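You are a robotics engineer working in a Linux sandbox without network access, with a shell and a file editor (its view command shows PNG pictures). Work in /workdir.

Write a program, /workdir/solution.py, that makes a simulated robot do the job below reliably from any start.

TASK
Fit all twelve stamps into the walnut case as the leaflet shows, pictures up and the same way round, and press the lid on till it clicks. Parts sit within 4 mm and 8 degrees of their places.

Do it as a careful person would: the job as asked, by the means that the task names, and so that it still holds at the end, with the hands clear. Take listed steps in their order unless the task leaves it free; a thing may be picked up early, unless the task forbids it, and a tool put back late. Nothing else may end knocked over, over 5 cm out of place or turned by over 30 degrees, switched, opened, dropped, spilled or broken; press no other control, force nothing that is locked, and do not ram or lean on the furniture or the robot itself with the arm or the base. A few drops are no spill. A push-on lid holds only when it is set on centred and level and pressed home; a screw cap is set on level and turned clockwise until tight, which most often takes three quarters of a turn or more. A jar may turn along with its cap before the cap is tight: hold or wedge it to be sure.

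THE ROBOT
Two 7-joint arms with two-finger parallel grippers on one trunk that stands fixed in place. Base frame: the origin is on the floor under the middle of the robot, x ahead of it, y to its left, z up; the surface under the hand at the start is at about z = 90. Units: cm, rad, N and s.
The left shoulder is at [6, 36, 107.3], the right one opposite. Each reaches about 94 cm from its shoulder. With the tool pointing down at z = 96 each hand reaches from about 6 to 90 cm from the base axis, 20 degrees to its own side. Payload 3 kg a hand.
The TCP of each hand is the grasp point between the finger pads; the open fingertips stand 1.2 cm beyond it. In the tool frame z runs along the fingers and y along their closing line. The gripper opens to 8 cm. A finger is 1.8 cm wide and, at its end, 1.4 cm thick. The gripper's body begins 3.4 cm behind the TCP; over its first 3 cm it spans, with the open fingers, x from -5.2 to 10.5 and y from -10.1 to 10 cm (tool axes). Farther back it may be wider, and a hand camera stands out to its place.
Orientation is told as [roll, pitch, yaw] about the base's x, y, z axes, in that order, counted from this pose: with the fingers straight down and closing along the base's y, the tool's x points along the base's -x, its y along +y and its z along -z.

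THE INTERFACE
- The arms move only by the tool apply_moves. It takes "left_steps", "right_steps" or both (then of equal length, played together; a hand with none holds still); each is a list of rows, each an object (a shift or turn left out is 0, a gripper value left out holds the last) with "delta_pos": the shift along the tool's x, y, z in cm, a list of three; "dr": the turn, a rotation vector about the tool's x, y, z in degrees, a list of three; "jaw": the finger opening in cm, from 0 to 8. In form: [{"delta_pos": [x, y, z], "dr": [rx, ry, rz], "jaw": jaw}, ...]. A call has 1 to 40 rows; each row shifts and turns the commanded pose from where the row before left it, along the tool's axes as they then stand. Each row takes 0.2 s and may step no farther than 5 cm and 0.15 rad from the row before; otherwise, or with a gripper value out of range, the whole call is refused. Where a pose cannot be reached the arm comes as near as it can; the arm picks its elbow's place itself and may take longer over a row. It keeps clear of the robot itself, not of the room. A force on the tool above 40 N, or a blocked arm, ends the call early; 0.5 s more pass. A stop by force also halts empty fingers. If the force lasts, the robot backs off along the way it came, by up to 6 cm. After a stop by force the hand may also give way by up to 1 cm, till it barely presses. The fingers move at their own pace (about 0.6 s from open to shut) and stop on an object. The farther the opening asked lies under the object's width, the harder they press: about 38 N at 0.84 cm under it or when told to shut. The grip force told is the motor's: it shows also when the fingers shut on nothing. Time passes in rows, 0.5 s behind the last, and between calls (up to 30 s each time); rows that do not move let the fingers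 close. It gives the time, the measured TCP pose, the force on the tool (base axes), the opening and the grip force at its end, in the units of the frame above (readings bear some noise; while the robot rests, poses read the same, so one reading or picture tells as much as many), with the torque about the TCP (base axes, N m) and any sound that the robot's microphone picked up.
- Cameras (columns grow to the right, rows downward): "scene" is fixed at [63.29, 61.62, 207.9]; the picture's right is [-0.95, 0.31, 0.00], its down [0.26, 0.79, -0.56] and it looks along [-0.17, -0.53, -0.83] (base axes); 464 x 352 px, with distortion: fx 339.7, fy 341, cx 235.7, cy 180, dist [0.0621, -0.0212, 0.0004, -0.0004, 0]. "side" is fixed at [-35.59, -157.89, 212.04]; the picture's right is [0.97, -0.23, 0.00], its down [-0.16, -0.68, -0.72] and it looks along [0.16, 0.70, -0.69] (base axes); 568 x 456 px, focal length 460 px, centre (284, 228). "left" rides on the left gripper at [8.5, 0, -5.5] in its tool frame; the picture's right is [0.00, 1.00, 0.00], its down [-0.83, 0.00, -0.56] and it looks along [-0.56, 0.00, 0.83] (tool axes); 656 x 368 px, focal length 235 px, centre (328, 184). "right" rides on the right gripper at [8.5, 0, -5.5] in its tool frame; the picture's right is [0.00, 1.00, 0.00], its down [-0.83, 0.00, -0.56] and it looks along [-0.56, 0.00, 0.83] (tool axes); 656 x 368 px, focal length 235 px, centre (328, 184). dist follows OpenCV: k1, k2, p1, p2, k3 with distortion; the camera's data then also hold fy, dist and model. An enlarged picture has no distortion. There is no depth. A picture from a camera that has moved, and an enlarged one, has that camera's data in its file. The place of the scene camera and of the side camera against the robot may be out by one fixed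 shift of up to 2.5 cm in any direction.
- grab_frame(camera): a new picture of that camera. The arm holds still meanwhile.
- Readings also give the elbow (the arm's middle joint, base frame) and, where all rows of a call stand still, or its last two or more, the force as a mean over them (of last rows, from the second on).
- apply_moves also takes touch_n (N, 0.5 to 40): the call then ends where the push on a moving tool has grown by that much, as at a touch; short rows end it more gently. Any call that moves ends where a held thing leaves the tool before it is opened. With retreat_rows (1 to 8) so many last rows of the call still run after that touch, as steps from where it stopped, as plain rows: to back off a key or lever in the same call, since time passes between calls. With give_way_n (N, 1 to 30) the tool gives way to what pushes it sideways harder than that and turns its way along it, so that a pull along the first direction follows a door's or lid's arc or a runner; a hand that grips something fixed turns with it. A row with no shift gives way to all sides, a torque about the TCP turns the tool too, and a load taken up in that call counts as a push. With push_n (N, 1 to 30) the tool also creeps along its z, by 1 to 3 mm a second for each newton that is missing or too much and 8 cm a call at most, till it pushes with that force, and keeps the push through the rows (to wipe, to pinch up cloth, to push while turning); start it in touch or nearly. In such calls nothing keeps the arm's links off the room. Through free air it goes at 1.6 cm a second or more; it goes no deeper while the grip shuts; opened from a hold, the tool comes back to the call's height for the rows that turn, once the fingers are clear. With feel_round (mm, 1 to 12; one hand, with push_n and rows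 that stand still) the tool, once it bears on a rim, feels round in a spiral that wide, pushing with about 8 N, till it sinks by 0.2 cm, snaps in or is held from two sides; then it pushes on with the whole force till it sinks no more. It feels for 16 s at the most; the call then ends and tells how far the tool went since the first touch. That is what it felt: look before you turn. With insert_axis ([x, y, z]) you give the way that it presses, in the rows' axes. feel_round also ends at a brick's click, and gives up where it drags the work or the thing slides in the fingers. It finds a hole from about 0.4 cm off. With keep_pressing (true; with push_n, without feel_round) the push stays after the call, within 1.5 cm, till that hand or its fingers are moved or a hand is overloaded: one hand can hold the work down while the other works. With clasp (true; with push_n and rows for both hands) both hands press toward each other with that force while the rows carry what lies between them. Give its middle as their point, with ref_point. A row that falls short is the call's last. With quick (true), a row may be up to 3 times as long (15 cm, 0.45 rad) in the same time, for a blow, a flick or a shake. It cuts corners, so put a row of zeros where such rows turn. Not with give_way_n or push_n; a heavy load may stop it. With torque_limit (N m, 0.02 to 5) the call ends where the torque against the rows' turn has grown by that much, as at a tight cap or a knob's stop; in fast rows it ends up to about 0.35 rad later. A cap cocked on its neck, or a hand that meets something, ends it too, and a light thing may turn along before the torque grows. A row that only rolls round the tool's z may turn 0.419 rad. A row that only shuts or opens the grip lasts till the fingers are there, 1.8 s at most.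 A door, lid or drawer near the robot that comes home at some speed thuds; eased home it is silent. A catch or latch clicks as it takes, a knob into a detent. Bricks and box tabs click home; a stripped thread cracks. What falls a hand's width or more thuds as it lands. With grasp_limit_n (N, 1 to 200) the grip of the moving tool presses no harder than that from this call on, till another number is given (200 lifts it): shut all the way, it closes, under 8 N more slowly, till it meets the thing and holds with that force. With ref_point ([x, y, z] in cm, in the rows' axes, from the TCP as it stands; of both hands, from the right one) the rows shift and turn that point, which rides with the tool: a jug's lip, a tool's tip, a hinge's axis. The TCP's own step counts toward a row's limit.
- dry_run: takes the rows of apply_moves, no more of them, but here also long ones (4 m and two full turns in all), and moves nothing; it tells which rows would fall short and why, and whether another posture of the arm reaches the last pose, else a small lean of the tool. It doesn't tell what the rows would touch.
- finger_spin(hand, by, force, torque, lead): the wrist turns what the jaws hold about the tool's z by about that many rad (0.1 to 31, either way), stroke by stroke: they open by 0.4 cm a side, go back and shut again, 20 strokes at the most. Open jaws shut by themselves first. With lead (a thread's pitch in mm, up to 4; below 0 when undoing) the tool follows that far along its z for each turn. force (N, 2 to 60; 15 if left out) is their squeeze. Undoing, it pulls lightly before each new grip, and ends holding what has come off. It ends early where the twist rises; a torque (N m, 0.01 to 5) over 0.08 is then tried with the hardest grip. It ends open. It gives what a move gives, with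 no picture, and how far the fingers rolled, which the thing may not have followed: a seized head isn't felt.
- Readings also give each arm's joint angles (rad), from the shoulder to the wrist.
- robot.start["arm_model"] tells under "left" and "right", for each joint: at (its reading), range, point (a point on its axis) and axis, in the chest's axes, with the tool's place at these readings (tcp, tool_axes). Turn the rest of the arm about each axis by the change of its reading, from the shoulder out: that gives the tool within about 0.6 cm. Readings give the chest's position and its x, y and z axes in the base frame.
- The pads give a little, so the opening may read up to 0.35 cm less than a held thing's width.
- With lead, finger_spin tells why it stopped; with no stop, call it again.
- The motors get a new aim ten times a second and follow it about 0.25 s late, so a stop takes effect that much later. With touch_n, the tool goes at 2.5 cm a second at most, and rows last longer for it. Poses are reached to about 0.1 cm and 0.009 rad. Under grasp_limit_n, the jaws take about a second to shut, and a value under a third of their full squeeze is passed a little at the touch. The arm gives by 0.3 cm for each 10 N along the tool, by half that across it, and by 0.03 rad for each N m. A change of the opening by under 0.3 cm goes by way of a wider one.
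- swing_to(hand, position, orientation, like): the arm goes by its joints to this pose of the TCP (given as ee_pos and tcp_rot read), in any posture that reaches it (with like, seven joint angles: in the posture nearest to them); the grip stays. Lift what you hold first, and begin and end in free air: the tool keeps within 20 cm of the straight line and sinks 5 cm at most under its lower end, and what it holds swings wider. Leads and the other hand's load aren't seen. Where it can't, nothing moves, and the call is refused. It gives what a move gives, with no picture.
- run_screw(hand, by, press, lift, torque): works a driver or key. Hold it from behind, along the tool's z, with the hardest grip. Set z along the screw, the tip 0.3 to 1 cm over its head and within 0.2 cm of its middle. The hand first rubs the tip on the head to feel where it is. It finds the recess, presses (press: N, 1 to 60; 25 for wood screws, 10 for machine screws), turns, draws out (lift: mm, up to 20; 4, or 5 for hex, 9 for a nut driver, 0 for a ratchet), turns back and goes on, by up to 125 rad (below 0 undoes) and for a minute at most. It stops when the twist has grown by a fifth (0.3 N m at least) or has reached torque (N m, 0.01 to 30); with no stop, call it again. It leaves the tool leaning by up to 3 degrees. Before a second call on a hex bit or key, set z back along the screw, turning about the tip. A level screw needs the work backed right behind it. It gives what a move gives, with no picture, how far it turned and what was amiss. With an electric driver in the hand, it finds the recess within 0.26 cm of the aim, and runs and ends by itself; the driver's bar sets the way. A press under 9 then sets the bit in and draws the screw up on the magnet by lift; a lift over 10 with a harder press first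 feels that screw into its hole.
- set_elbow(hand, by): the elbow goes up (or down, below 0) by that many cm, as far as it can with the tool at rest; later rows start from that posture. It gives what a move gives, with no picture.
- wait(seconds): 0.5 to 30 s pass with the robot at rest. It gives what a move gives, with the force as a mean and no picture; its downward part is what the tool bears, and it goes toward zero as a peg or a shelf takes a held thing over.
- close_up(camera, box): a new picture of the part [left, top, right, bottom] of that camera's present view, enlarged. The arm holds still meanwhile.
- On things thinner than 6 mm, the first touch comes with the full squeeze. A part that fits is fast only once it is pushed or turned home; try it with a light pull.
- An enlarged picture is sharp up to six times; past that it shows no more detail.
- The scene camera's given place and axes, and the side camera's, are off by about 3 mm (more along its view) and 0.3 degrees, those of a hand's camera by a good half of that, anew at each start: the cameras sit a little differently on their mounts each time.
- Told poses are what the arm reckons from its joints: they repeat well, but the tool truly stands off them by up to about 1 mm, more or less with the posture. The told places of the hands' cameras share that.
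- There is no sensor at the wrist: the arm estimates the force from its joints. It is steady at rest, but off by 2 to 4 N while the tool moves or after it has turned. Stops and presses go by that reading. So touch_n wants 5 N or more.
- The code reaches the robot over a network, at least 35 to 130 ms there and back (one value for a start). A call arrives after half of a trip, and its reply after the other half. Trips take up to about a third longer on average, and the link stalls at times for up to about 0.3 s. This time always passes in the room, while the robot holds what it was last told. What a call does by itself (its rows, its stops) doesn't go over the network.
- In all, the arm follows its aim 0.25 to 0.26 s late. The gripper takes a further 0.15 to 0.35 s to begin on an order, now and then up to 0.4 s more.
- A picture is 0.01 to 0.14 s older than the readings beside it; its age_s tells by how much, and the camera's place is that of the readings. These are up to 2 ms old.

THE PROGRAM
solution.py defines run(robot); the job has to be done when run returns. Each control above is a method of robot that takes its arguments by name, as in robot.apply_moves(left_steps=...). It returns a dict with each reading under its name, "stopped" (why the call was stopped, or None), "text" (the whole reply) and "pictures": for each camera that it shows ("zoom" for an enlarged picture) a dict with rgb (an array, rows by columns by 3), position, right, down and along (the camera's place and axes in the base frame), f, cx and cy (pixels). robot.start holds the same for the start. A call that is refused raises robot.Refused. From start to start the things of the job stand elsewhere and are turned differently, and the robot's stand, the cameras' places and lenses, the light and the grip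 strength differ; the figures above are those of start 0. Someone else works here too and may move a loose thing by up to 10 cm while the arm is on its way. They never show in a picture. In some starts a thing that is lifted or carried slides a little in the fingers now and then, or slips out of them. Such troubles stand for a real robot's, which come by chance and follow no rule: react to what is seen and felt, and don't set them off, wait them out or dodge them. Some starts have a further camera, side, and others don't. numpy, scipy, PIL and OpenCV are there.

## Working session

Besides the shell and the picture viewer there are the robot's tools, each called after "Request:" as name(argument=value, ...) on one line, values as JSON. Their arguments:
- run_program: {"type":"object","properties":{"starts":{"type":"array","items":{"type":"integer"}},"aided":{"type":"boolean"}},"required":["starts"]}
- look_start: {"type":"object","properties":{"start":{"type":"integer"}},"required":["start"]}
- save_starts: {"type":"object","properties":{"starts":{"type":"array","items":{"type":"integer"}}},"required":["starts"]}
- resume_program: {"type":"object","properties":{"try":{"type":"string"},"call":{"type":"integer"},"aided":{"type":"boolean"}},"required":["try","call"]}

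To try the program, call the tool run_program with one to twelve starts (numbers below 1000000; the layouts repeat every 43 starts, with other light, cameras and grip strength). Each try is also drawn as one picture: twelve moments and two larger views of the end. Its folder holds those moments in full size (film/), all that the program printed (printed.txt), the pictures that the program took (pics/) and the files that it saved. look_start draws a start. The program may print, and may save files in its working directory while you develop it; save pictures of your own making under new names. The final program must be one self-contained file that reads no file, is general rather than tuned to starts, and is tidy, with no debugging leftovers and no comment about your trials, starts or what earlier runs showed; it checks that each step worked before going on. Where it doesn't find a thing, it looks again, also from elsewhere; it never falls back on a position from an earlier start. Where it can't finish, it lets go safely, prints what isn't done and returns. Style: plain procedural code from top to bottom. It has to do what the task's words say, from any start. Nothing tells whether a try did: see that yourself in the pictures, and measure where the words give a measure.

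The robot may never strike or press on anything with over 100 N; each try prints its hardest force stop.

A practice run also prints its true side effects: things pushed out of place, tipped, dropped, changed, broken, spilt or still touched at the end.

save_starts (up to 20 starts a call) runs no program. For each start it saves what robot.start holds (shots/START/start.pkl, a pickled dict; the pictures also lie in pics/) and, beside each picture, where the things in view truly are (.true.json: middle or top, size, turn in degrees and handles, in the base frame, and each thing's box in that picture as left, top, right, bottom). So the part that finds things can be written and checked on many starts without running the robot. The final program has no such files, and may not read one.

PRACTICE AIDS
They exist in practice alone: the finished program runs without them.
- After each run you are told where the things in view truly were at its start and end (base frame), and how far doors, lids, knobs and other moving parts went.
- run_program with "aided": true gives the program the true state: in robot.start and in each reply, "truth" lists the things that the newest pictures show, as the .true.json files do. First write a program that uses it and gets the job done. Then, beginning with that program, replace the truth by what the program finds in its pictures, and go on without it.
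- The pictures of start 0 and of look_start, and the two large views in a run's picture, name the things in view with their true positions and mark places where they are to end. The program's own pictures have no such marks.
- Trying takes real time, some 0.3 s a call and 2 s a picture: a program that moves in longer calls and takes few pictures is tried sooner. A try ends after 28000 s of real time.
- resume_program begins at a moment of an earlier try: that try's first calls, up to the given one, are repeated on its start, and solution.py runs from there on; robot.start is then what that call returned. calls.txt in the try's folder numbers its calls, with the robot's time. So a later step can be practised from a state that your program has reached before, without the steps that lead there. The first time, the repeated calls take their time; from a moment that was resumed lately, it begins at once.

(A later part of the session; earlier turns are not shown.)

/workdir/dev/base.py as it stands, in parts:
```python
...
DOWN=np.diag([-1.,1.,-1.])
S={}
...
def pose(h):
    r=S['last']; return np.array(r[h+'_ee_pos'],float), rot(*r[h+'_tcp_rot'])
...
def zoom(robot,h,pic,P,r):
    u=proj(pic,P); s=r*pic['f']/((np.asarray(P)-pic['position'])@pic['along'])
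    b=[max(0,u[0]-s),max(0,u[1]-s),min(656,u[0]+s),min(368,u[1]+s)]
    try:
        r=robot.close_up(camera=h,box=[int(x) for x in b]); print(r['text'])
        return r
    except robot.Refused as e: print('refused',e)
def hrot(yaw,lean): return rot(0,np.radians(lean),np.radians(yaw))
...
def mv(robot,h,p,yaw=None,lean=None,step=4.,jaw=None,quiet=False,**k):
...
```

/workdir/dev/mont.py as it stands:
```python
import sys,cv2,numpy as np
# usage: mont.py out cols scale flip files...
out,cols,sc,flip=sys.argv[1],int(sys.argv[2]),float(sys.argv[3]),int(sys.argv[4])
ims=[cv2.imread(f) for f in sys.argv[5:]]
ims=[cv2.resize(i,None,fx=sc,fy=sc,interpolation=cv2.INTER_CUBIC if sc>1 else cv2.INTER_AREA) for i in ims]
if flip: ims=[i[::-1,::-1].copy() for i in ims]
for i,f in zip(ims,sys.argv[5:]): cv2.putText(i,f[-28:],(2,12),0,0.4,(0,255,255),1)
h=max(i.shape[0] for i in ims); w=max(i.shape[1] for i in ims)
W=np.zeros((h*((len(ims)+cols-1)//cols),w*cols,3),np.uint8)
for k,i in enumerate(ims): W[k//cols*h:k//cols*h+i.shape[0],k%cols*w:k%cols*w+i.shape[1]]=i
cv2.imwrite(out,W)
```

```bash
cd /workdir; d=$(ls -d runs/* | tail -1); grep -v '^left_\|^right_\|^chest' $d/printed.txt | cut -c1-150 | head -60; python3 dev/mont.py /tmp/m.png 4 0.75 0 $(ls $d/pics/*.png | grep -v /000)
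```

```text
mv left [ 45.  45. 120.] 0.0 0.0 err [-0.03  0.06  0.03] [0. 0. 0.] None F [0.5, -1.0, 0.1] w 8.0 0.1 t 2.1 [-0.023, -0.511, -0.162, 2.241, -0.08, 1.4
mv right [ 62. -32. 100.] 0 0 err [-0.07  0.02  0.09] [0.11 0.   0.  ] None F [1.0, 1.1, 0.3] w 8.0 0.0 t 3.9 [0.042, 0.117, 0.031, 2.112, -0.002, 0.9
mv right [ 62. -32. 100.] 0 0 err [ 0.03 -0.01 -0.04] [ 0.    0.   -0.11] None F [-0.4, 0.5, 0.7] w 8.0 0.0 t 4.7 [0.042, 0.12, 0.03, 2.11, -0.003, 0.
mv right [ 62. -32. 100.] 0 0 err [ 0.04 -0.01 -0.03] [ 0.    0.   -0.11] None F [-0.5, 0.4, 0.5] w 8.0 0.0 t 5.5 [0.042, 0.12, 0.03, 2.11, -0.003, 0.
mv right [ 62. -32. 100.] 0 0 err [-0.07  0.04 -0.02] [ 0.    0.   -0.11] None F [-0.5, 0.1, 0.5] w 8.0 0.1 t 6.3 [0.042, 0.117, 0.031, 2.114, -0.003,
zero [61.93, -31.97, 99.97] [0.0, 0.0, -0.002]
zero [61.93, -31.97, 99.97] [0.0, 0.0, -0.002]
zero [61.93, -31.96, 99.98] [0.0, 0.0, -0.002]
dy .03 [61.93, -31.96, 99.97] [0.0, 0.0, -0.002]
dy .03 [61.93, -31.96, 99.98] [0.0, 0.0, -0.002]
dy .03 [62.0, -31.86, 99.98] [0.0, 0.0, 0.0]
dy .03 [61.99, -31.87, 99.97] [0.0, 0.0, -0.002]
dy .03 [62.0, -31.87, 99.98] [0.0, 0.0, -0.002]
dy .03 [62.0, -31.78, 99.98] [0.0, 0.0, -0.002]
real 6.620654344558716
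mv right [ 62. -32.  96.] 0 0 err [-0.05  0.02  0.09] [ 0.12 -0.11  0.52] None F [0.1, -0.2, 1.0] w 8.0 0.0 t 13.9 [0.042, 0.175, 0.031, 2.149, -0.007
mv right [ 62. -32.  93.] 0 0 err [ 0.02 -0.03 -0.09] [ 0.   -0.11  0.  ] None F [2.2, -0.5, 1.0] w 8.0 0.1 t 14.7 [0.042, 0.23, 0.03, 2.166, -0.009, 
mv right [ 62.  -32.   90.3] 0 0 err [ 0.01 -0.08  0.95] [ 0. -0.  0.] stopped in row 15 (right hand): the force on the tool changed by as much as was
mv right [ 62. -32.  96.] 0 0 err [ 0.01  0.03 -0.01] [-0.29  0.4   0.  ] None F [-0.2, 0.9, -2.8] w 8.0 0.0 t 19.4 [0.044, 0.18, 0.03, 2.142, -0.012,
mv right [ 62. -32.  96.] 0 0 err [ 0.02  0.02 -0.02] [ 0.11 -0.11  0.  ] None F [0.2, 1.6, -0.8] w 2.04 0.1 t 20.8 [0.042, 0.178, 0.03, 2.147, -0.005
mv right [ 62. -32.  93.] 0 0 err [-0.04 -0.03  0.06] [ 0.11 -0.11  0.  ] None F [-0.5, 0.6, 0.3] w 2.04 0.1 t 21.5 [0.042, 0.225, 0.03, 2.168, -0.007
mv right [ 62.  -32.   90.3] 0 0 err [0.   0.   0.95] [ 0.11 -0.11  0.  ] stopped in row 15 (right hand): the force on the tool changed by as much as 
mv right [ 62. -32.  96.] 0 0 err [-0.06 -0.03 -0.03] [-0.4  0.   0. ] None F [0.4, -1.1, 0.0] w 2.04 0.0 t 26.2 [0.045, 0.176, 0.028, 2.149, -0.016, 
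mv right [ 62. -32.  96.] 0 15 err [ 0.03  0.03 -0.04] [ 0.11  0.24 -0.03] None F [0.4, 0.9, -0.5] w 4.04 0.0 t 27.7 [0.038, 0.311, 0.03, 1.909, 0.01,
mv right [ 62. -32.  93.] 0 15 err [ 0.02 -0.03  0.07] [ 0.11  0.13 -0.03] None F [1.0, -0.2, -0.4] w 4.04 0.0 t 28.4 [0.038, 0.351, 0.03, 1.93, 0.009
mv right [ 62.  -32.   90.3] 0 15 err [0.03 0.   1.14] [0.   0.13 0.  ] stopped in row 14 (right hand): the force on the tool changed by as much as wa
mv right [ 62. -32.  96.] 0 15 err [ 0.    0.02 -0.03] [-0.11 -0.39  0.03] None F [-0.3, 0.0, 0.7] w 4.04 0.1 t 32.9 [0.04, 0.304, 0.03, 1.92, 0.007, 
mv right [ 62. -32.  96.] 0 30 err [-0.04 -0.05  0.12] [-0.   -0.21 -0.29] None F [-0.2, -0.9, -0.1] w 4.04 0.1 t 34.1 [0.033, 0.475, 0.03, 1.651, 0.0
mv right [ 62. -32.  93.] 0 30 err [ 0.04 -0.01 -0.07] [0.15 0.42 0.2 ] None F [0.4, -0.6, 0.6] w 4.04 0.0 t 34.9 [0.035, 0.522, 0.03, 1.663, 0.019, 1
mv right [ 62.  -32.   90.3] 0 30 err [-0.03  0.02  1.25] [0.15 0.42 0.09] stopped in row 13 (right hand): the force on the tool changed by as much as
mv right [ 62. -32.  96.] 0 30 err [-0.06  0.03 -0.08] [-0.1  -0.32 -0.23] None F [-0.7, 1.0, -1.1] w 4.04 0.1 t 39.1 [0.037, 0.473, 0.03, 1.658, 0.01
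mv right [ 62. -32.  96.] 0 45 err [ 0.04 -0.07  0.05] [-0.04 -0.02 -0.19] None F [0.9, -1.0, -1.0] w 4.04 0.2 t 40.2 [0.031, 0.688, 0.03, 1.34, 0.028
mv right [ 62. -32.  93.] 0 45 err [ 0.    0.04 -0.01] [-0.    0.09  0.4 ] None F [-0.1, -0.3, -0.6] w 4.04 0.0 t 41.0 [0.035, 0.723, 0.031, 1.363, 0.
mv right [ 62.  -32.   90.3] 0 45 err [0.04 0.05 1.22] [-0.   -0.02 -0.11] stopped in row 12 (right hand): the force on the tool changed by as much as
mv right [ 62. -32.  96.] 0 45 err [-0.04 -0.03 -0.02] [-0.08 -0.02 -0.15] None F [-1.1, 0.1, 0.0] w 4.04 0.1 t 45.0 [0.031, 0.686, 0.031, 1.346, 0.02
mv right [ 62. -32.  96.] 0 -15 err [-0.06 -0.05  0.05] [ 0.   -0.01  0.  ] None F [-0.6, 0.8, 0.1] w 4.04 0.1 t 47.2 [0.051, 0.098, 0.021, 2.347, -0.
mv right [ 62. -32.  93.] 0 -15 err [0.1  0.05 0.05] [0.  0.1 0. ] None F [-0.6, 0.8, 1.9] w 4.04 0.1 t 48.0 [0.052, 0.164, 0.017, 2.353, -0.058, 0.36
mv right [ 62.  -32.   90.3] 0 -15 err [0.05 0.02 1.16] [0.   0.22 0.  ] stopped in row 14 (right hand): the force on the tool changed by as much as w
mv right [ 62. -32.  96.] 0 -15 err [-0.14 -0.02 -0.03] [-0.11 -0.3  -0.03] None F [-0.4, 1.2, -0.6] w 4.04 0.1 t 52.4 [0.052, 0.096, 0.017, 2.354, -0
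t: 51.4
right joints allow a turn about the tool's z of: [2.793, -4.538]
stopped in row 14 (right hand): the force on the tool changed by as much as was asked; the commanded pose now lies on the row's line, as far along as 
real 27.53137731552124
mv right [ 64.4 -18.9 102. ] 135 0 err [ 0.04 -0.01  0.05] [ 0.04 -0.2   0.39] None F [-3.4, 3.3, -1.8] w 5.54 0.0 t 56.8 [0.007, 0.236, 0.297, 1.908,
mv right [ 64.4 -18.9  96. ] 135 0 err [-0.05  0.05 -0.02] [ 0.16  0.16 -0.18] None F [-4.1, 3.9, -0.7] w 5.54 0.1 t 57.8 [0.014, 0.316, 0.288, 1.963,
mv right [ 64.4 -18.9  93. ] 135 0 err [ 0.02 -0.01  0.05] [ 0.24  0.08 -0.18] None F [-3.0, 2.9, -2.3] w 5.54 0.1 t 59.1 [0.019, 0.361, 0.279, 1.979,
jaw 0 [64.43, -18.9, 93.02] [-0.002, -0.004, 2.355] None F [-3.1, 3.3, -2.2] w 3.83 38.1 t 60.2
mv right [ 64.4 -18.9  98. ] 135 0 err [-0.03  0.    0.04] [-0.28  0.12 -0.07] None F [-3.0, 1.6, -1.8] w 3.83 37.7 t 61.4 [0.01, 0.288, 0.293, 1.944,
mv right [ 74.   0. 104.] 179 0 err [-0.06  0.03  0.02] [ 0.11 -0.23 -0.01] None F [-3.9, 4.6, -1.5] w 3.83 38.0 t 63.2 [0.281, 0.859, 0.405, 0.899, -
mv right [74.   0.  96.5] 179 0 err [ 0.   -0.01  0.01] [ 0.17 -0.29 -0.12] None F [-3.0, 3.2, -2.4] w 3.83 37.8 t 64.2 [0.253, 0.88, 0.398, 1.061, -0
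2.63 times; it has an f, cx and cy of its own
5.41 times; it has an f, cx and cy of its own
6.42 times; it has an f, cx and cy of its own
mv right [ 64.4 -18.9  98. ] 135 0 err [0.04 0.01 0.03] [-0.32  0.32  0.1 ] None F [-2.3, 5.4, -1.9] w 3.83 37.7 t 66.5 [-0.014, 0.293, 0.321, 1.937, 
mv right [ 64.4 -18.9  94. ] 135 0 err [0.07 0.   0.  ] [-0.12 -0.12  0.22] None F [-2.8, 5.0, -1.2] w 3.83 37.8 t 68.1 [-0.009, 0.349, 0.311, 1.974, 
jaw 5.5 [64.47, -18.91, 94.05] [0.0, 0.003, 2.36] None F [-2.6, 4.0, -1.4] w 5.53 0.0 t 69.5
mv right [ 64.4 -18.9 102. ] 135 20 err [ 0.02 -0.11 -0.01] [ 0.4   0.01 -0.03] None F [-2.1, 3.9, -2.0] w 5.53 0.0 t 70.7 [0.105, 0.173, 0.25, 2.033,
mv right [ 64.4 -18.9  96. ] 135 20 err [ 0.03  0.06 -0.06] [-0.11  0.27  0.12] None F [-2.0, 3.9, -0.9] w 5.53 0.2 t 71.9 [0.12, 0.269, 0.229, 2.065,
mv right [ 64.4 -18.9  93. ] 135 20 err [-0.04  0.    0.1 ] [-0.28 -0.28  0.1 ] None F [-2.5, 4.6, -2.9] w 5.53 0.1 t 73.2 [0.131, 0.314, 0.209, 2.079
jaw 0 [64.36, -18.9, 93.1] [0.002, 0.354, 2.358] None F [-3.2, 4.8, -2.7] w 3.82 38.3 t 74.8
```

View /tmp/m.png

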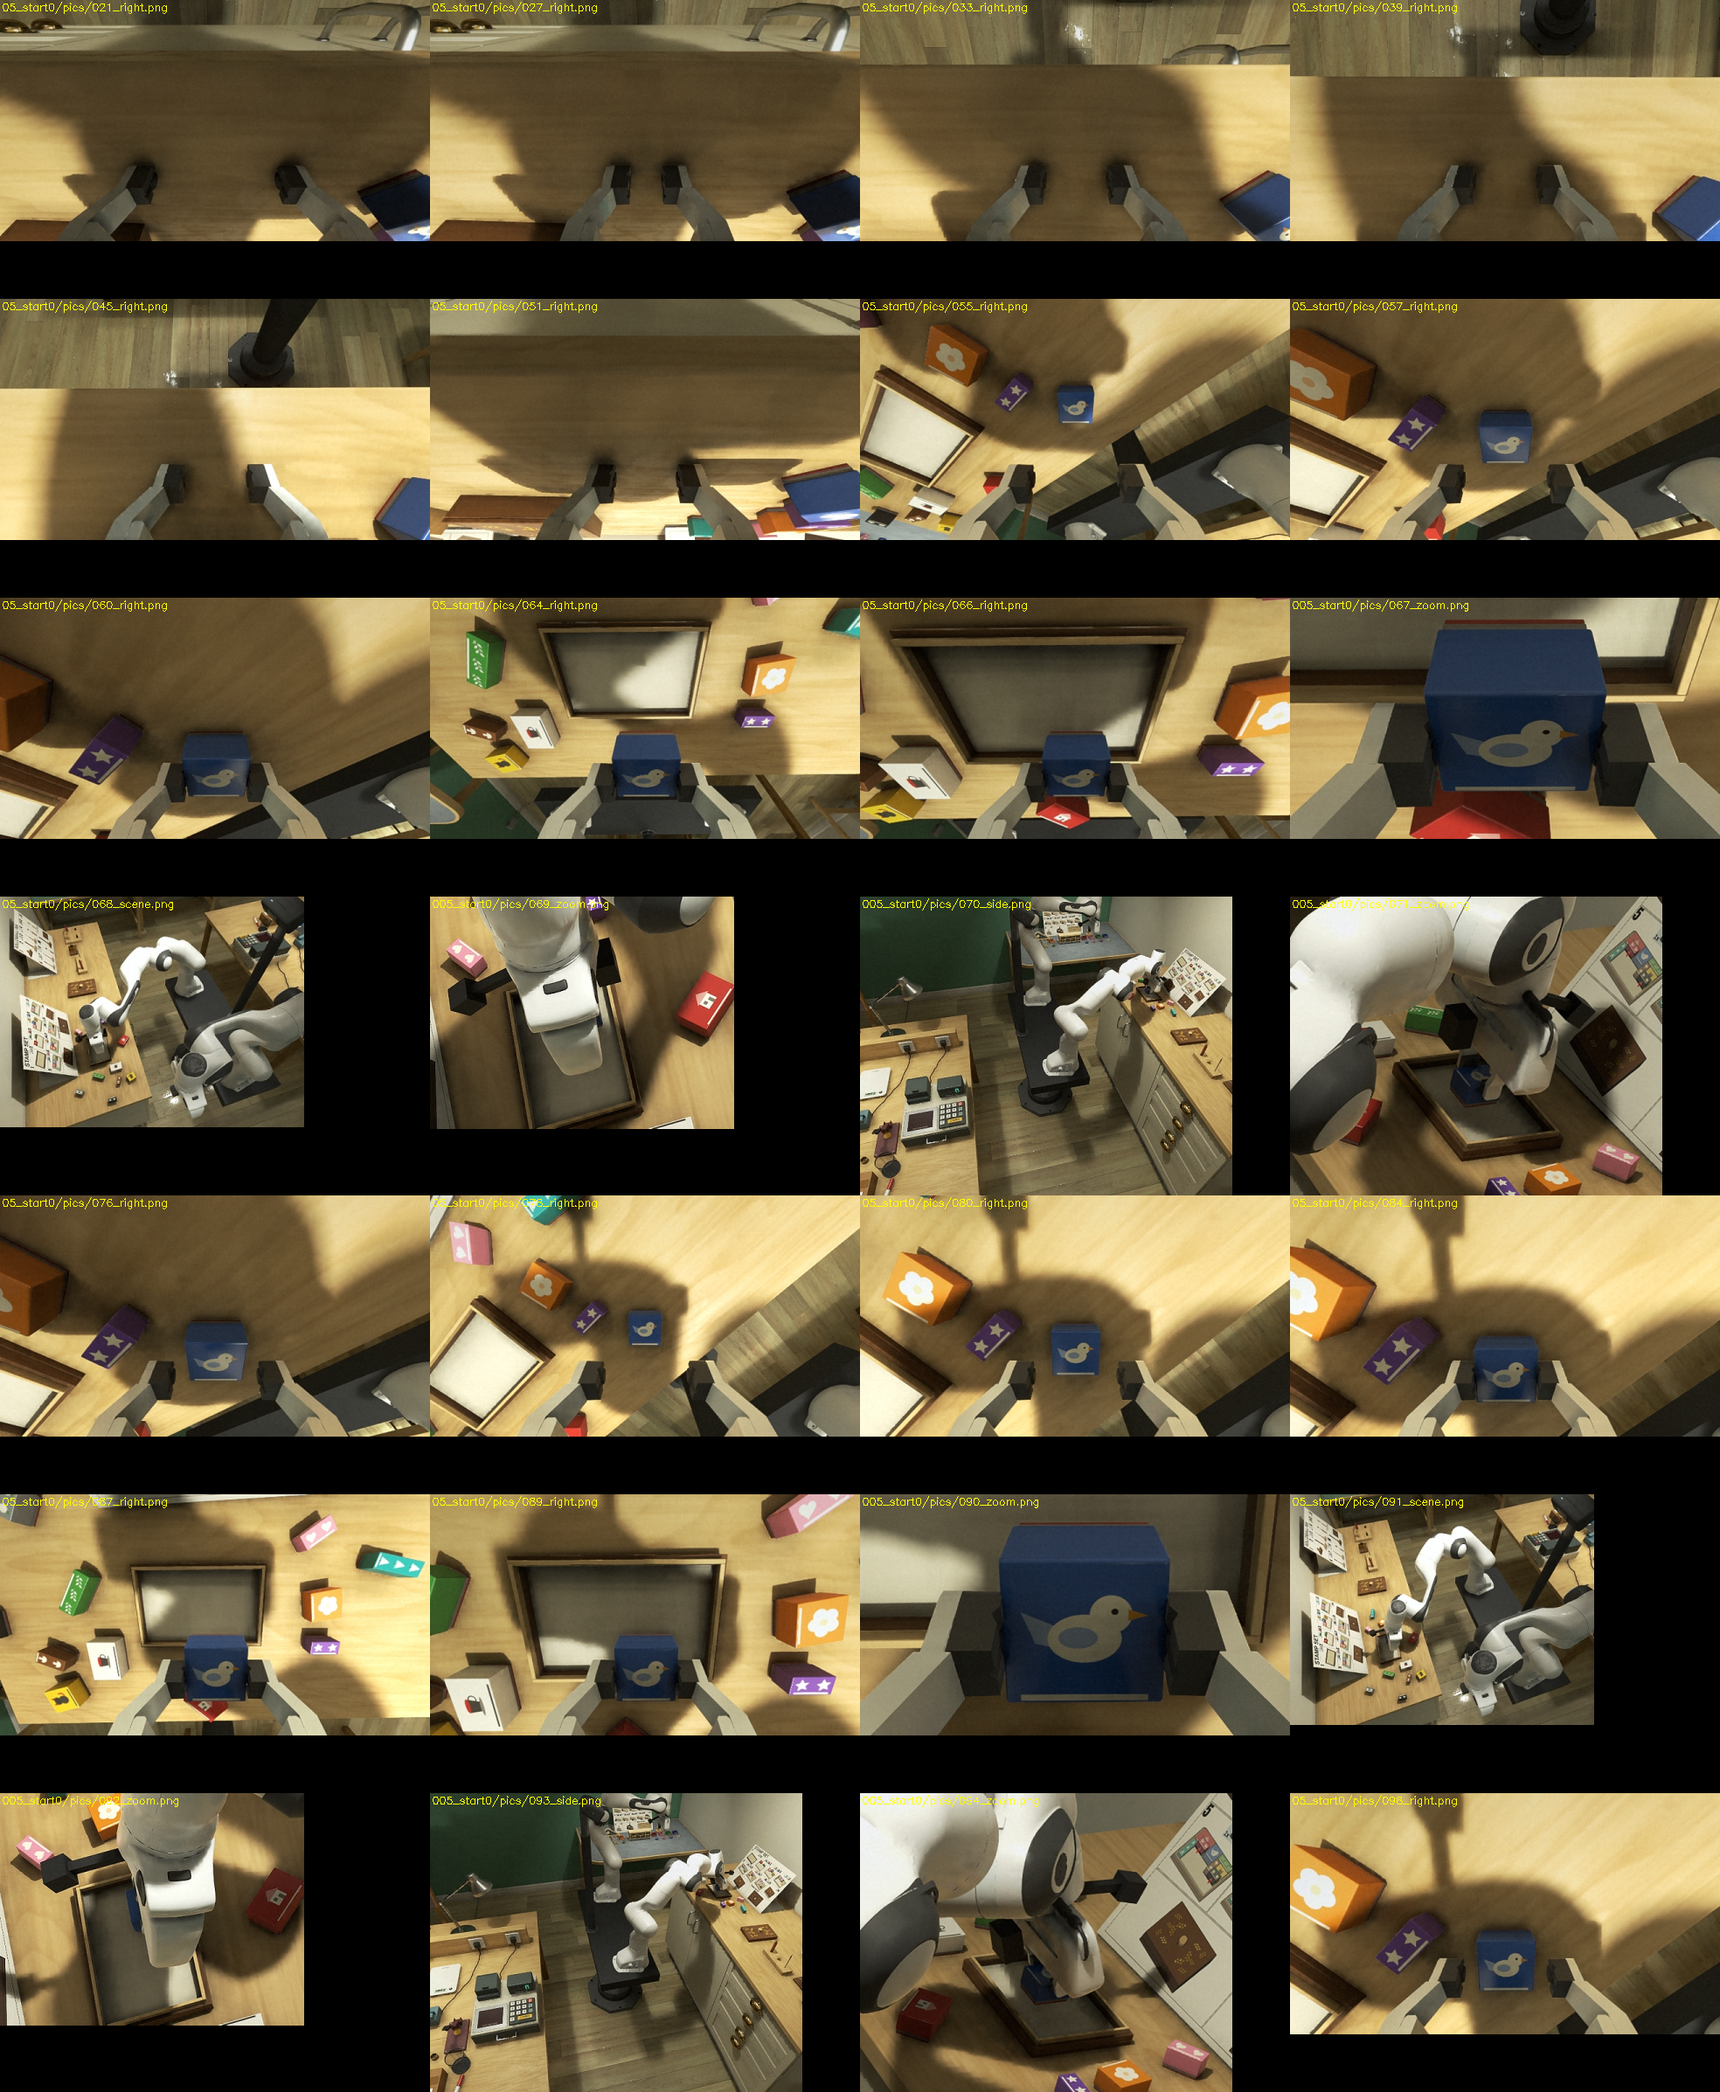

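```bash
cd /workdir; cat dev/base.py > solution.py; cat >> solution.py <<'E'
import time
def run(robot):
    S['last']=robot.start
    T={t['name']:t for t in robot.start['truth']}
    h='right'
    c=T['bird stamp']['centre']
    mv(robot,h,[c[0],c[1],98],179,34,jaw=8)
    log=[]
    for d in [[0,.025,0]]*10+[[.025,0,0]]*10+[[0,-.025,0]]*10+[[-.025,0,0]]*10:
        r=robot.apply_moves(right_steps=[{'delta_pos':d}])
        p=robot.close_up(camera=h,box=[268,200,388,290])['pictures']['zoom']
        log.append((d,{k:v for k,v in r.items() if k!='pictures'},p))
    rng=np.random.default_rng(0)
    for i in range(10):
        d=rng.normal(size=3); d[2]=-abs(d[2]); d*=3/np.linalg.norm(d); w=[0,0,float(rng.normal()*3)]
        r=robot.apply_moves(right_steps=[{'delta_pos':d.tolist()},{'dr':w},{'dr':[0,0,-w[2]]},{'delta_pos':(-d).tolist()}]+[{}]*(i%2)*3)
        p=robot.close_up(camera=h,box=[268,200,388,290])['pictures']['zoom']
        log.append(([0,0,0],{k:v for k,v in r.items() if k!='pictures'},p))
    pickle.dump(log,open('log.pkl','wb'))
E
```

```text
(no output)
```

Request:
run_program(starts=[0], aided=true)

```text
start 0: the program ran to its end; ended at 57 s after 101 calls; force stops 0; side effects: none; picture: runs/006_start0/film.png
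truly, at the start (base frame, cm): walnut stamp case middle [76.0, 2.2, 91.0], turned -91.0 degrees; house stamp middle [61.2, 1.8, 91.3], turned -136.0 degrees; bird stamp middle [64.4, -18.9, 91.3], turned -135.0 degrees; leaf stamp middle [78.4, 18.0, 91.3], turned 146.0 degrees; toadstool stamp middle [69.0, 23.5, 91.3], turned 155.0 degrees; cat stamp middle [62.4, 23.6, 91.3], turned 15.0 degrees; tree stamp middle [81.1, -22.3, 91.3], turned 168.0 degrees; heart stamp middle [84.8, -12.1, 91.3], turned -55.0 degrees; star stamp middle [70.2, -15.0, 91.3], turned -91.0 degrees; flower stamp middle [76.2, -14.3, 91.3], turned -170.0 degrees; cup stamp middle [68.8, 16.0, 91.3], turned -1.0 degrees; apple stamp middle [88.8, 22.9, 91.3], turned 148.0 degrees; cloud stamp middle [74.1, 31.7, 91.3], turned -5.0 degrees; stamp case lid middle [78.0, -45.2, 92.2], turned 176.0 degrees
truly, at the end (base frame, cm): walnut stamp case middle [76.0, 2.2, 91.0], turned -91.0 degrees; house stamp middle [61.2, 1.8, 91.3], turned -136.0 degrees; bird stamp middle [66.0, -26.8, 91.3], turned -144.0 degrees; leaf stamp middle [78.4, 18.0, 91.3], turned 146.0 degrees; toadstool stamp middle [69.0, 23.5, 91.3], turned 155.0 degrees; cat stamp middle [62.4, 23.6, 91.3], turned 15.0 degrees; tree stamp middle [81.1, -22.3, 91.3], turned 168.0 degrees; heart stamp middle [84.8, -12.1, 91.3], turned -55.0 degrees; star stamp middle [70.2, -15.0, 91.3], turned -91.0 degrees; flower stamp middle [76.2, -14.3, 91.3], turned -170.0 degrees; cup stamp middle [68.8, 16.0, 91.3], turned -1.0 degrees; apple stamp middle [88.8, 22.9, 91.3], turned 148.0 degrees; cloud stamp middle [74.1, 31.7, 91.3], turned -5.0 degrees; stamp case lid middle [78.0, -45.2, 92.2], turned 176.0 degrees;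 leaflet middle [99.0, -6.6, 103.3], turned -88.0 degrees; pen barrel middle [75.0, -62.0, 95.5], turned -90.0 degrees
mv right [ 64.4 -18.9  98. ] 179 34 err [-0.07 -0.07  0.04] [-0.1  -0.2  -0.07] None F [0.2, 1.7, -1.3] w 8.0 0.2 t 5.7 [0.058, 0.168, 0.162, 2.278, -0.944, 0.192, -2.026]
```

```bash
cd /workdir; d=$(ls -d runs/* | tail -1); ls $d; cat > /tmp/a.py <<E
import pickle,numpy as np,cv2
np.set_printoptions(precision=3,suppress=True,linewidth=200)
log=pickle.load(open('$d/log.pkl','rb'))
def rect(pic,cam,s=100):
    X,Y=np.meshgrid(64.4+np.arange(-1.5,1.5,1/s),-18.9+np.arange(-1.5,1.5,1/s))
    d=np.stack([X,Y,0*X+92.6],-1)-cam['position']; w=d@cam['along']
    u=cam['cx']+cam['f']*(d@cam['right'])/w; v=cam['cy']+cam['f']*(d@cam['down'])/w
    return cv2.remap(pic['rgb'].mean(2).astype('f'),u.astype('f'),v.astype('f'),1)
def sh(a,b):
    M=np.eye(2,3,dtype='f')
    for g in (41,5): _,M=cv2.findTransformECC(a,b,M,cv2.MOTION_TRANSLATION,(3,100,1e-6),None,g)
    return M[:,2]/100
a=rect(log[0][2],log[0][2])
for d,r,p in log:
    print(d,'told',np.array(r['right_ee_pos'])-log[0][1]['right_ee_pos'],'seen',-sh(a,rect(p,log[0][2])),'obj by told cam',sh(a,rect(p,p)),np.round((np.array(r['right_joint angles'])-log[0][1]['right_joint angles'])*1000).astype(int))
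E
python3 /tmp/a.py
```

```text
calls.txt
film
film.png
log.pkl
pics
printed.txt
solution.py
[0, 0.025, 0] told [0. 0. 0.] seen [-0. -0.] obj by told cam [0. 0.] [0 0 0 0 0 0 0]
[0, 0.025, 0] told [-0.01  0.01 -0.01] seen [-0.011  0.   ] obj by told cam [0.015 0.005] [ 2  0  0  0 -1  0  0]
[0, 0.025, 0] told [-0.01  0.01 -0.01] seen [-0.007 -0.016] obj by told cam [0.009 0.021] [ 2  0  0  0 -1  0  0]
[0, 0.025, 0] told [-0.01  0.01 -0.01] seen [-0.015 -0.013] obj by told cam [0.015 0.02 ] [ 2  0  0  0 -1  0  0]
[0, 0.025, 0] told [-0.03 -0.11 -0.02] seen [-0.036 -0.03 ] obj by told cam [ 0.009 -0.073] [ 0  0  0  4 -1 -2  0]
[0, 0.025, 0] told [-0.03 -0.1  -0.02] seen [-0.039 -0.031] obj by told cam [ 0.02  -0.081] [ 0  0  0  2  0 -2  0]
[0, 0.025, 0] told [-0.03 -0.1  -0.02] seen [-0.035 -0.047] obj by told cam [ 0.018 -0.062] [ 0  0  0  2 -1 -2  0]
[0, 0.025, 0] told [-0.03 -0.1  -0.02] seen [-0.044 -0.051] obj by told cam [ 0.021 -0.079] [ 0  0  0  2 -1 -2  0]
[0, 0.025, 0] told [-0.03 -0.1  -0.02] seen [-0.038 -0.026] obj by told cam [ 0.02 -0.09] [ 0  0  0  2  0 -2  0]
[0, 0.025, 0] told [-0.08 -0.19  0.01] seen [-0.062 -0.064] obj by told cam [ 0.009 -0.15 ] [-2 -1 -1  5 -1 -4 -2]
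[0.025, 0, 0] told [-0.08 -0.19  0.01] seen [-0.07  -0.066] obj by told cam [ 0.016 -0.113] [-2 -1 -1  5  0 -4 -2]
[0.025, 0, 0] told [-0.08 -0.19  0.01] seen [-0.066 -0.077] obj by told cam [ 0.01  -0.137] [-2 -1 -1  5  0 -4 -2]
[0.025, 0, 0] told [ 0.05 -0.24 -0.01] seen [ 0.012 -0.107] obj by told cam [ 0.032 -0.152] [-4  0  0  2  2 -4 -5]
[0.025, 0, 0] told [ 0.03 -0.23 -0.02] seen [ 0.002 -0.116] obj by told cam [ 0.031 -0.102] [-2  0  0  2  2 -4 -5]
[0.025, 0, 0] told [ 0.03 -0.23 -0.02] seen [ 0.01  -0.128] obj by told cam [ 0.029 -0.094] [-2  0  0  2  2 -4 -5]
[0.025, 0, 0] told [ 0.04 -0.23 -0.02] seen [ 0.014 -0.128] obj by told cam [ 0.023 -0.117] [-2  0  0  2  2 -4 -5]
[0.025, 0, 0] told [ 0.03 -0.23 -0.02] seen [ 0.008 -0.109] obj by told cam [ 0.031 -0.129] [-2  0  0  2  2 -4 -5]
[0.025, 0, 0] told [ 0.07 -0.12  0.09] seen [ 0.012 -0.116] obj by told cam [ 0.03  -0.015] [-2  0  2  0  7  0 -9]
[0.025, 0, 0] told [ 0.07 -0.12  0.09] seen [ 0.011 -0.116] obj by told cam [ 0.016 -0.021] [-2  0  2  0  7  0 -9]
[0.025, 0, 0] told [ 0.16 -0.15  0.09] seen [ 0.095 -0.125] obj by told cam [ 0.053 -0.059] [ -4   2   2  -2   9   0 -12]
[0, -0.025, 0] told [ 0.15 -0.15  0.09] seen [ 0.091 -0.125] obj by told cam [ 0.038 -0.051] [ -4   2   2  -2   9   0 -12]
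[0, -0.025, 0] told [ 0.15 -0.15  0.09] seen [ 0.09  -0.133] obj by told cam [ 0.045 -0.038] [ -4   2   2  -2   9   0 -12]
[0, -0.025, 0] told [ 0.15 -0.15  0.09] seen [ 0.087 -0.125] obj by told cam [ 0.057 -0.053] [ -4   2   2  -2   9   0 -12]
[0, -0.025, 0] told [ 0.15 -0.15  0.09] seen [ 0.09 -0.13] obj by told cam [ 0.039 -0.039] [ -4   2   2  -2   9   0 -12]
[0, -0.025, 0] told [ 0.09 -0.01  0.1 ] seen [ 0.031 -0.055] obj by told cam [ 0.046 -0.029] [-2  0  2 -2  7  2 -7]
[0, -0.025, 0] told [ 0.1  -0.01  0.11] seen [ 0.04  -0.041] obj by told cam [ 0.045 -0.043] [-2  0  2 -2  7  2 -7]
[0, -0.025, 0] told [ 0.1  -0.01  0.1 ] seen [ 0.039 -0.063] obj by told cam [ 0.041 -0.017] [-2  0  2 -2  7  2 -7]
[0, -0.025, 0] told [ 0.1  -0.01  0.1 ] seen [ 0.046 -0.051] obj by told cam [ 0.039 -0.039] [-2  0  2 -2  7  2 -7]
[0, -0.025, 0] told [ 0.1  -0.01  0.11] seen [ 0.04  -0.055] obj by told cam [ 0.045 -0.021] [-2  0  2 -2  7  2 -7]
[0, -0.025, 0] told [0.14 0.08 0.11] seen [ 0.06  -0.025] obj by told cam [0.056 0.037] [ 0  2  4 -3  7  3 -7]
[-0.025, 0, 0] told [0.14 0.07 0.1 ] seen [ 0.071 -0.026] obj by told cam [0.045 0.039] [ 0  2  4 -3  7  3 -7]
[-0.025, 0, 0] told [0.14 0.07 0.11] seen [ 0.071 -0.011] obj by told cam [0.045 0.035] [ 0  2  4 -3  7  3 -7]
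[-0.025, 0, 0] told [0.14 0.07 0.11] seen [ 0.076 -0.027] obj by told cam [0.043 0.055] [ 0  2  4 -3  7  3 -7]
[-0.025, 0, 0] told [0.06 0.11 0.  ] seen [0.011 0.038] obj by told cam [0.092 0.015] [ 2  2  2 -2  0  2  0]
[-0.025, 0, 0] told [0.09 0.07 0.03] seen [0.042 0.001] obj by told cam [0.055 0.041] [ 0  2  2 -2  2  2 -2]
[-0.025, 0, 0] told [0.09 0.08 0.03] seen [ 0.035 -0.005] obj by told cam [0.061 0.048] [ 2  2  2 -2  2  2 -2]
[-0.025, 0, 0] told [0.09 0.07 0.03] seen [ 0.033 -0.015] obj by told cam [0.06  0.043] [ 2  2  2 -2  2  2 -2]
[-0.025, 0, 0] told [ 0.    0.04 -0.01] seen [-0.015 -0.005] obj by told cam [0.006 0.016] [ 2  0  0  0 -3  0  2]
[-0.025, 0, 0] told [ 0.    0.02 -0.03] seen [-0.015  0.01 ] obj by told cam [ 0.005 -0.013] [ 2  2  0  0 -1  0  2]
[-0.025, 0, 0] told [ 0.    0.03 -0.03] seen [-0.007  0.021] obj by told cam [-0.    -0.023] [ 2  2  0  0 -1  0  2]
[0, 0, 0] told [-0.08  0.03  0.01] seen [-0.041  0.01 ] obj by told cam [-0.012  0.008] [-2  0  4  0 -8  0  7]
[0, 0, 0] told [-0.06  0.01 -0.07] seen [-0.03   0.041] obj by told cam [-0.009 -0.031] [-7  2  7  2 -7 -4  7]
[0, 0, 0] told [-0.06  0.03 -0.05] seen [-0.059  0.047] obj by told cam [ 0.02 -0.07] [-11   0  13   2   6   0  -7]
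[0, 0, 0] told [-0.07 -0.01 -0.07] seen [-0.097 -0.011] obj by told cam [ 0.028 -0.002] [-11   0  14   4  16   3 -16]
[0, 0, 0] told [-0.05  0.12  0.01] seen [-0.081  0.036] obj by told cam [ 0.035 -0.006] [-11   0  13   2   9   0 -11]
[0, 0, 0] told [-0.04  0.08 -0.1 ] seen [-0.016  0.056] obj by told cam [ 0.016 -0.012] [-9  2 11  0 -8  2  9]
[0, 0, 0] told [-0.05  0.06  0.04] seen [-0.072 -0.035] obj by told cam [0.029 0.073] [-12   0  16   0   0   7  -2]
[0, 0, 0] told [-0.1   0.06 -0.04] seen [-0.078  0.011] obj by told cam [ 0.001 -0.009] [-18   0  20   2 -10   3   7]
[0, 0, 0] told [-0.06  0.03  0.01] seen [-0.07  -0.026] obj by told cam [-0.009  0.053] [-23   2  25   0   6   5  -9]
[0, 0, 0] told [-0.07  0.02  0.  ] seen [-0.076 -0.018] obj by told cam [0.001 0.004] [-23   0  25   2  -3   5   2]
```

```bash
cd /workdir
cat >> dev/base.py <<'E'
CAM=np.array([8.5,0,-5.5])
def camto(robot,h,c,yaw,lean,**k):
    return mv(robot,h,np.array(c)-hrot(yaw,lean)@CAM,yaw,lean,**k)
def nowcam(h):
    p,R=pose(h)
    return dict(position=p+R@CAM,right=R@[0,1,0],down=R@[-.8277,0,-.5611],along=R@[-.5611,0,.8277],f=234.8,cx=328,cy=184)
E
cat dev/base.py > solution.py; cat >> solution.py <<'E'
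def run(robot):
    S['last']=robot.start
    T={t['name']:t for t in robot.start['truth']}
    log=[]
    def keep(n,h,r):
        for t in r['truth']: T[t['name']]=t
        log.append((n,h,dict(T),list(r['pictures'].values())[0],pose(h)))
    cy=T['walnut stamp case']['centre'][1]
    for h,sg in (('left',1),('right',-1)):
        mv(robot,h,[52,sg*45,118],-sg*150,20,quiet=True)
    for h,sg in (('left',1),('right',-1)):
        for n in sorted([n for n in T if 'stamp' in n and T[n]['centre'][1]*sg>0],key=lambda n:-sg*T[n]['centre'][1]):
            c=T[n]['centre']
            camto(robot,h,[min(c[0],88),c[1],115],-sg*180,34,quiet=True)
            big='case' in n
            keep(n,h,zoom(robot,h,nowcam(h),[c[0],c[1],92.6],10 if big else 3.9))
            if big:
                keep('wide',h,robot.grab_frame(camera=h))
                a=np.radians(T[n]['yaw']);R=Rot.from_euler('z',a).as_matrix()
                for k in range(2):
                    for q in ([8.3,5.3,.5],[-8.3,5.3,.5],[-8.3,-5.3,.5],[8.3,-5.3,.5])+(([0,0,1.3],) if 'lid' in n else ()):
                        r=zoom(robot,h,nowcam(h),c+R@q,2.8)
                        if r: keep(n+' corner',h,r)
                    if k==0:
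                        camto(robot,h,[min(c[0],82)-14,c[1]+sg*12,109],-sg*35,-5,quiet=True)
                        keep(n+' oblique',h,zoom(robot,h,nowcam(h),c,9))
        mv(robot,h,[52,sg*45,118],-sg*150,20,quiet=True)
    pickle.dump(log,open('log.pkl','wb'))
E
sed -i "s/; print(r\['text'\])$//" solution.py dev/base.py
```

```text
(no output)
```

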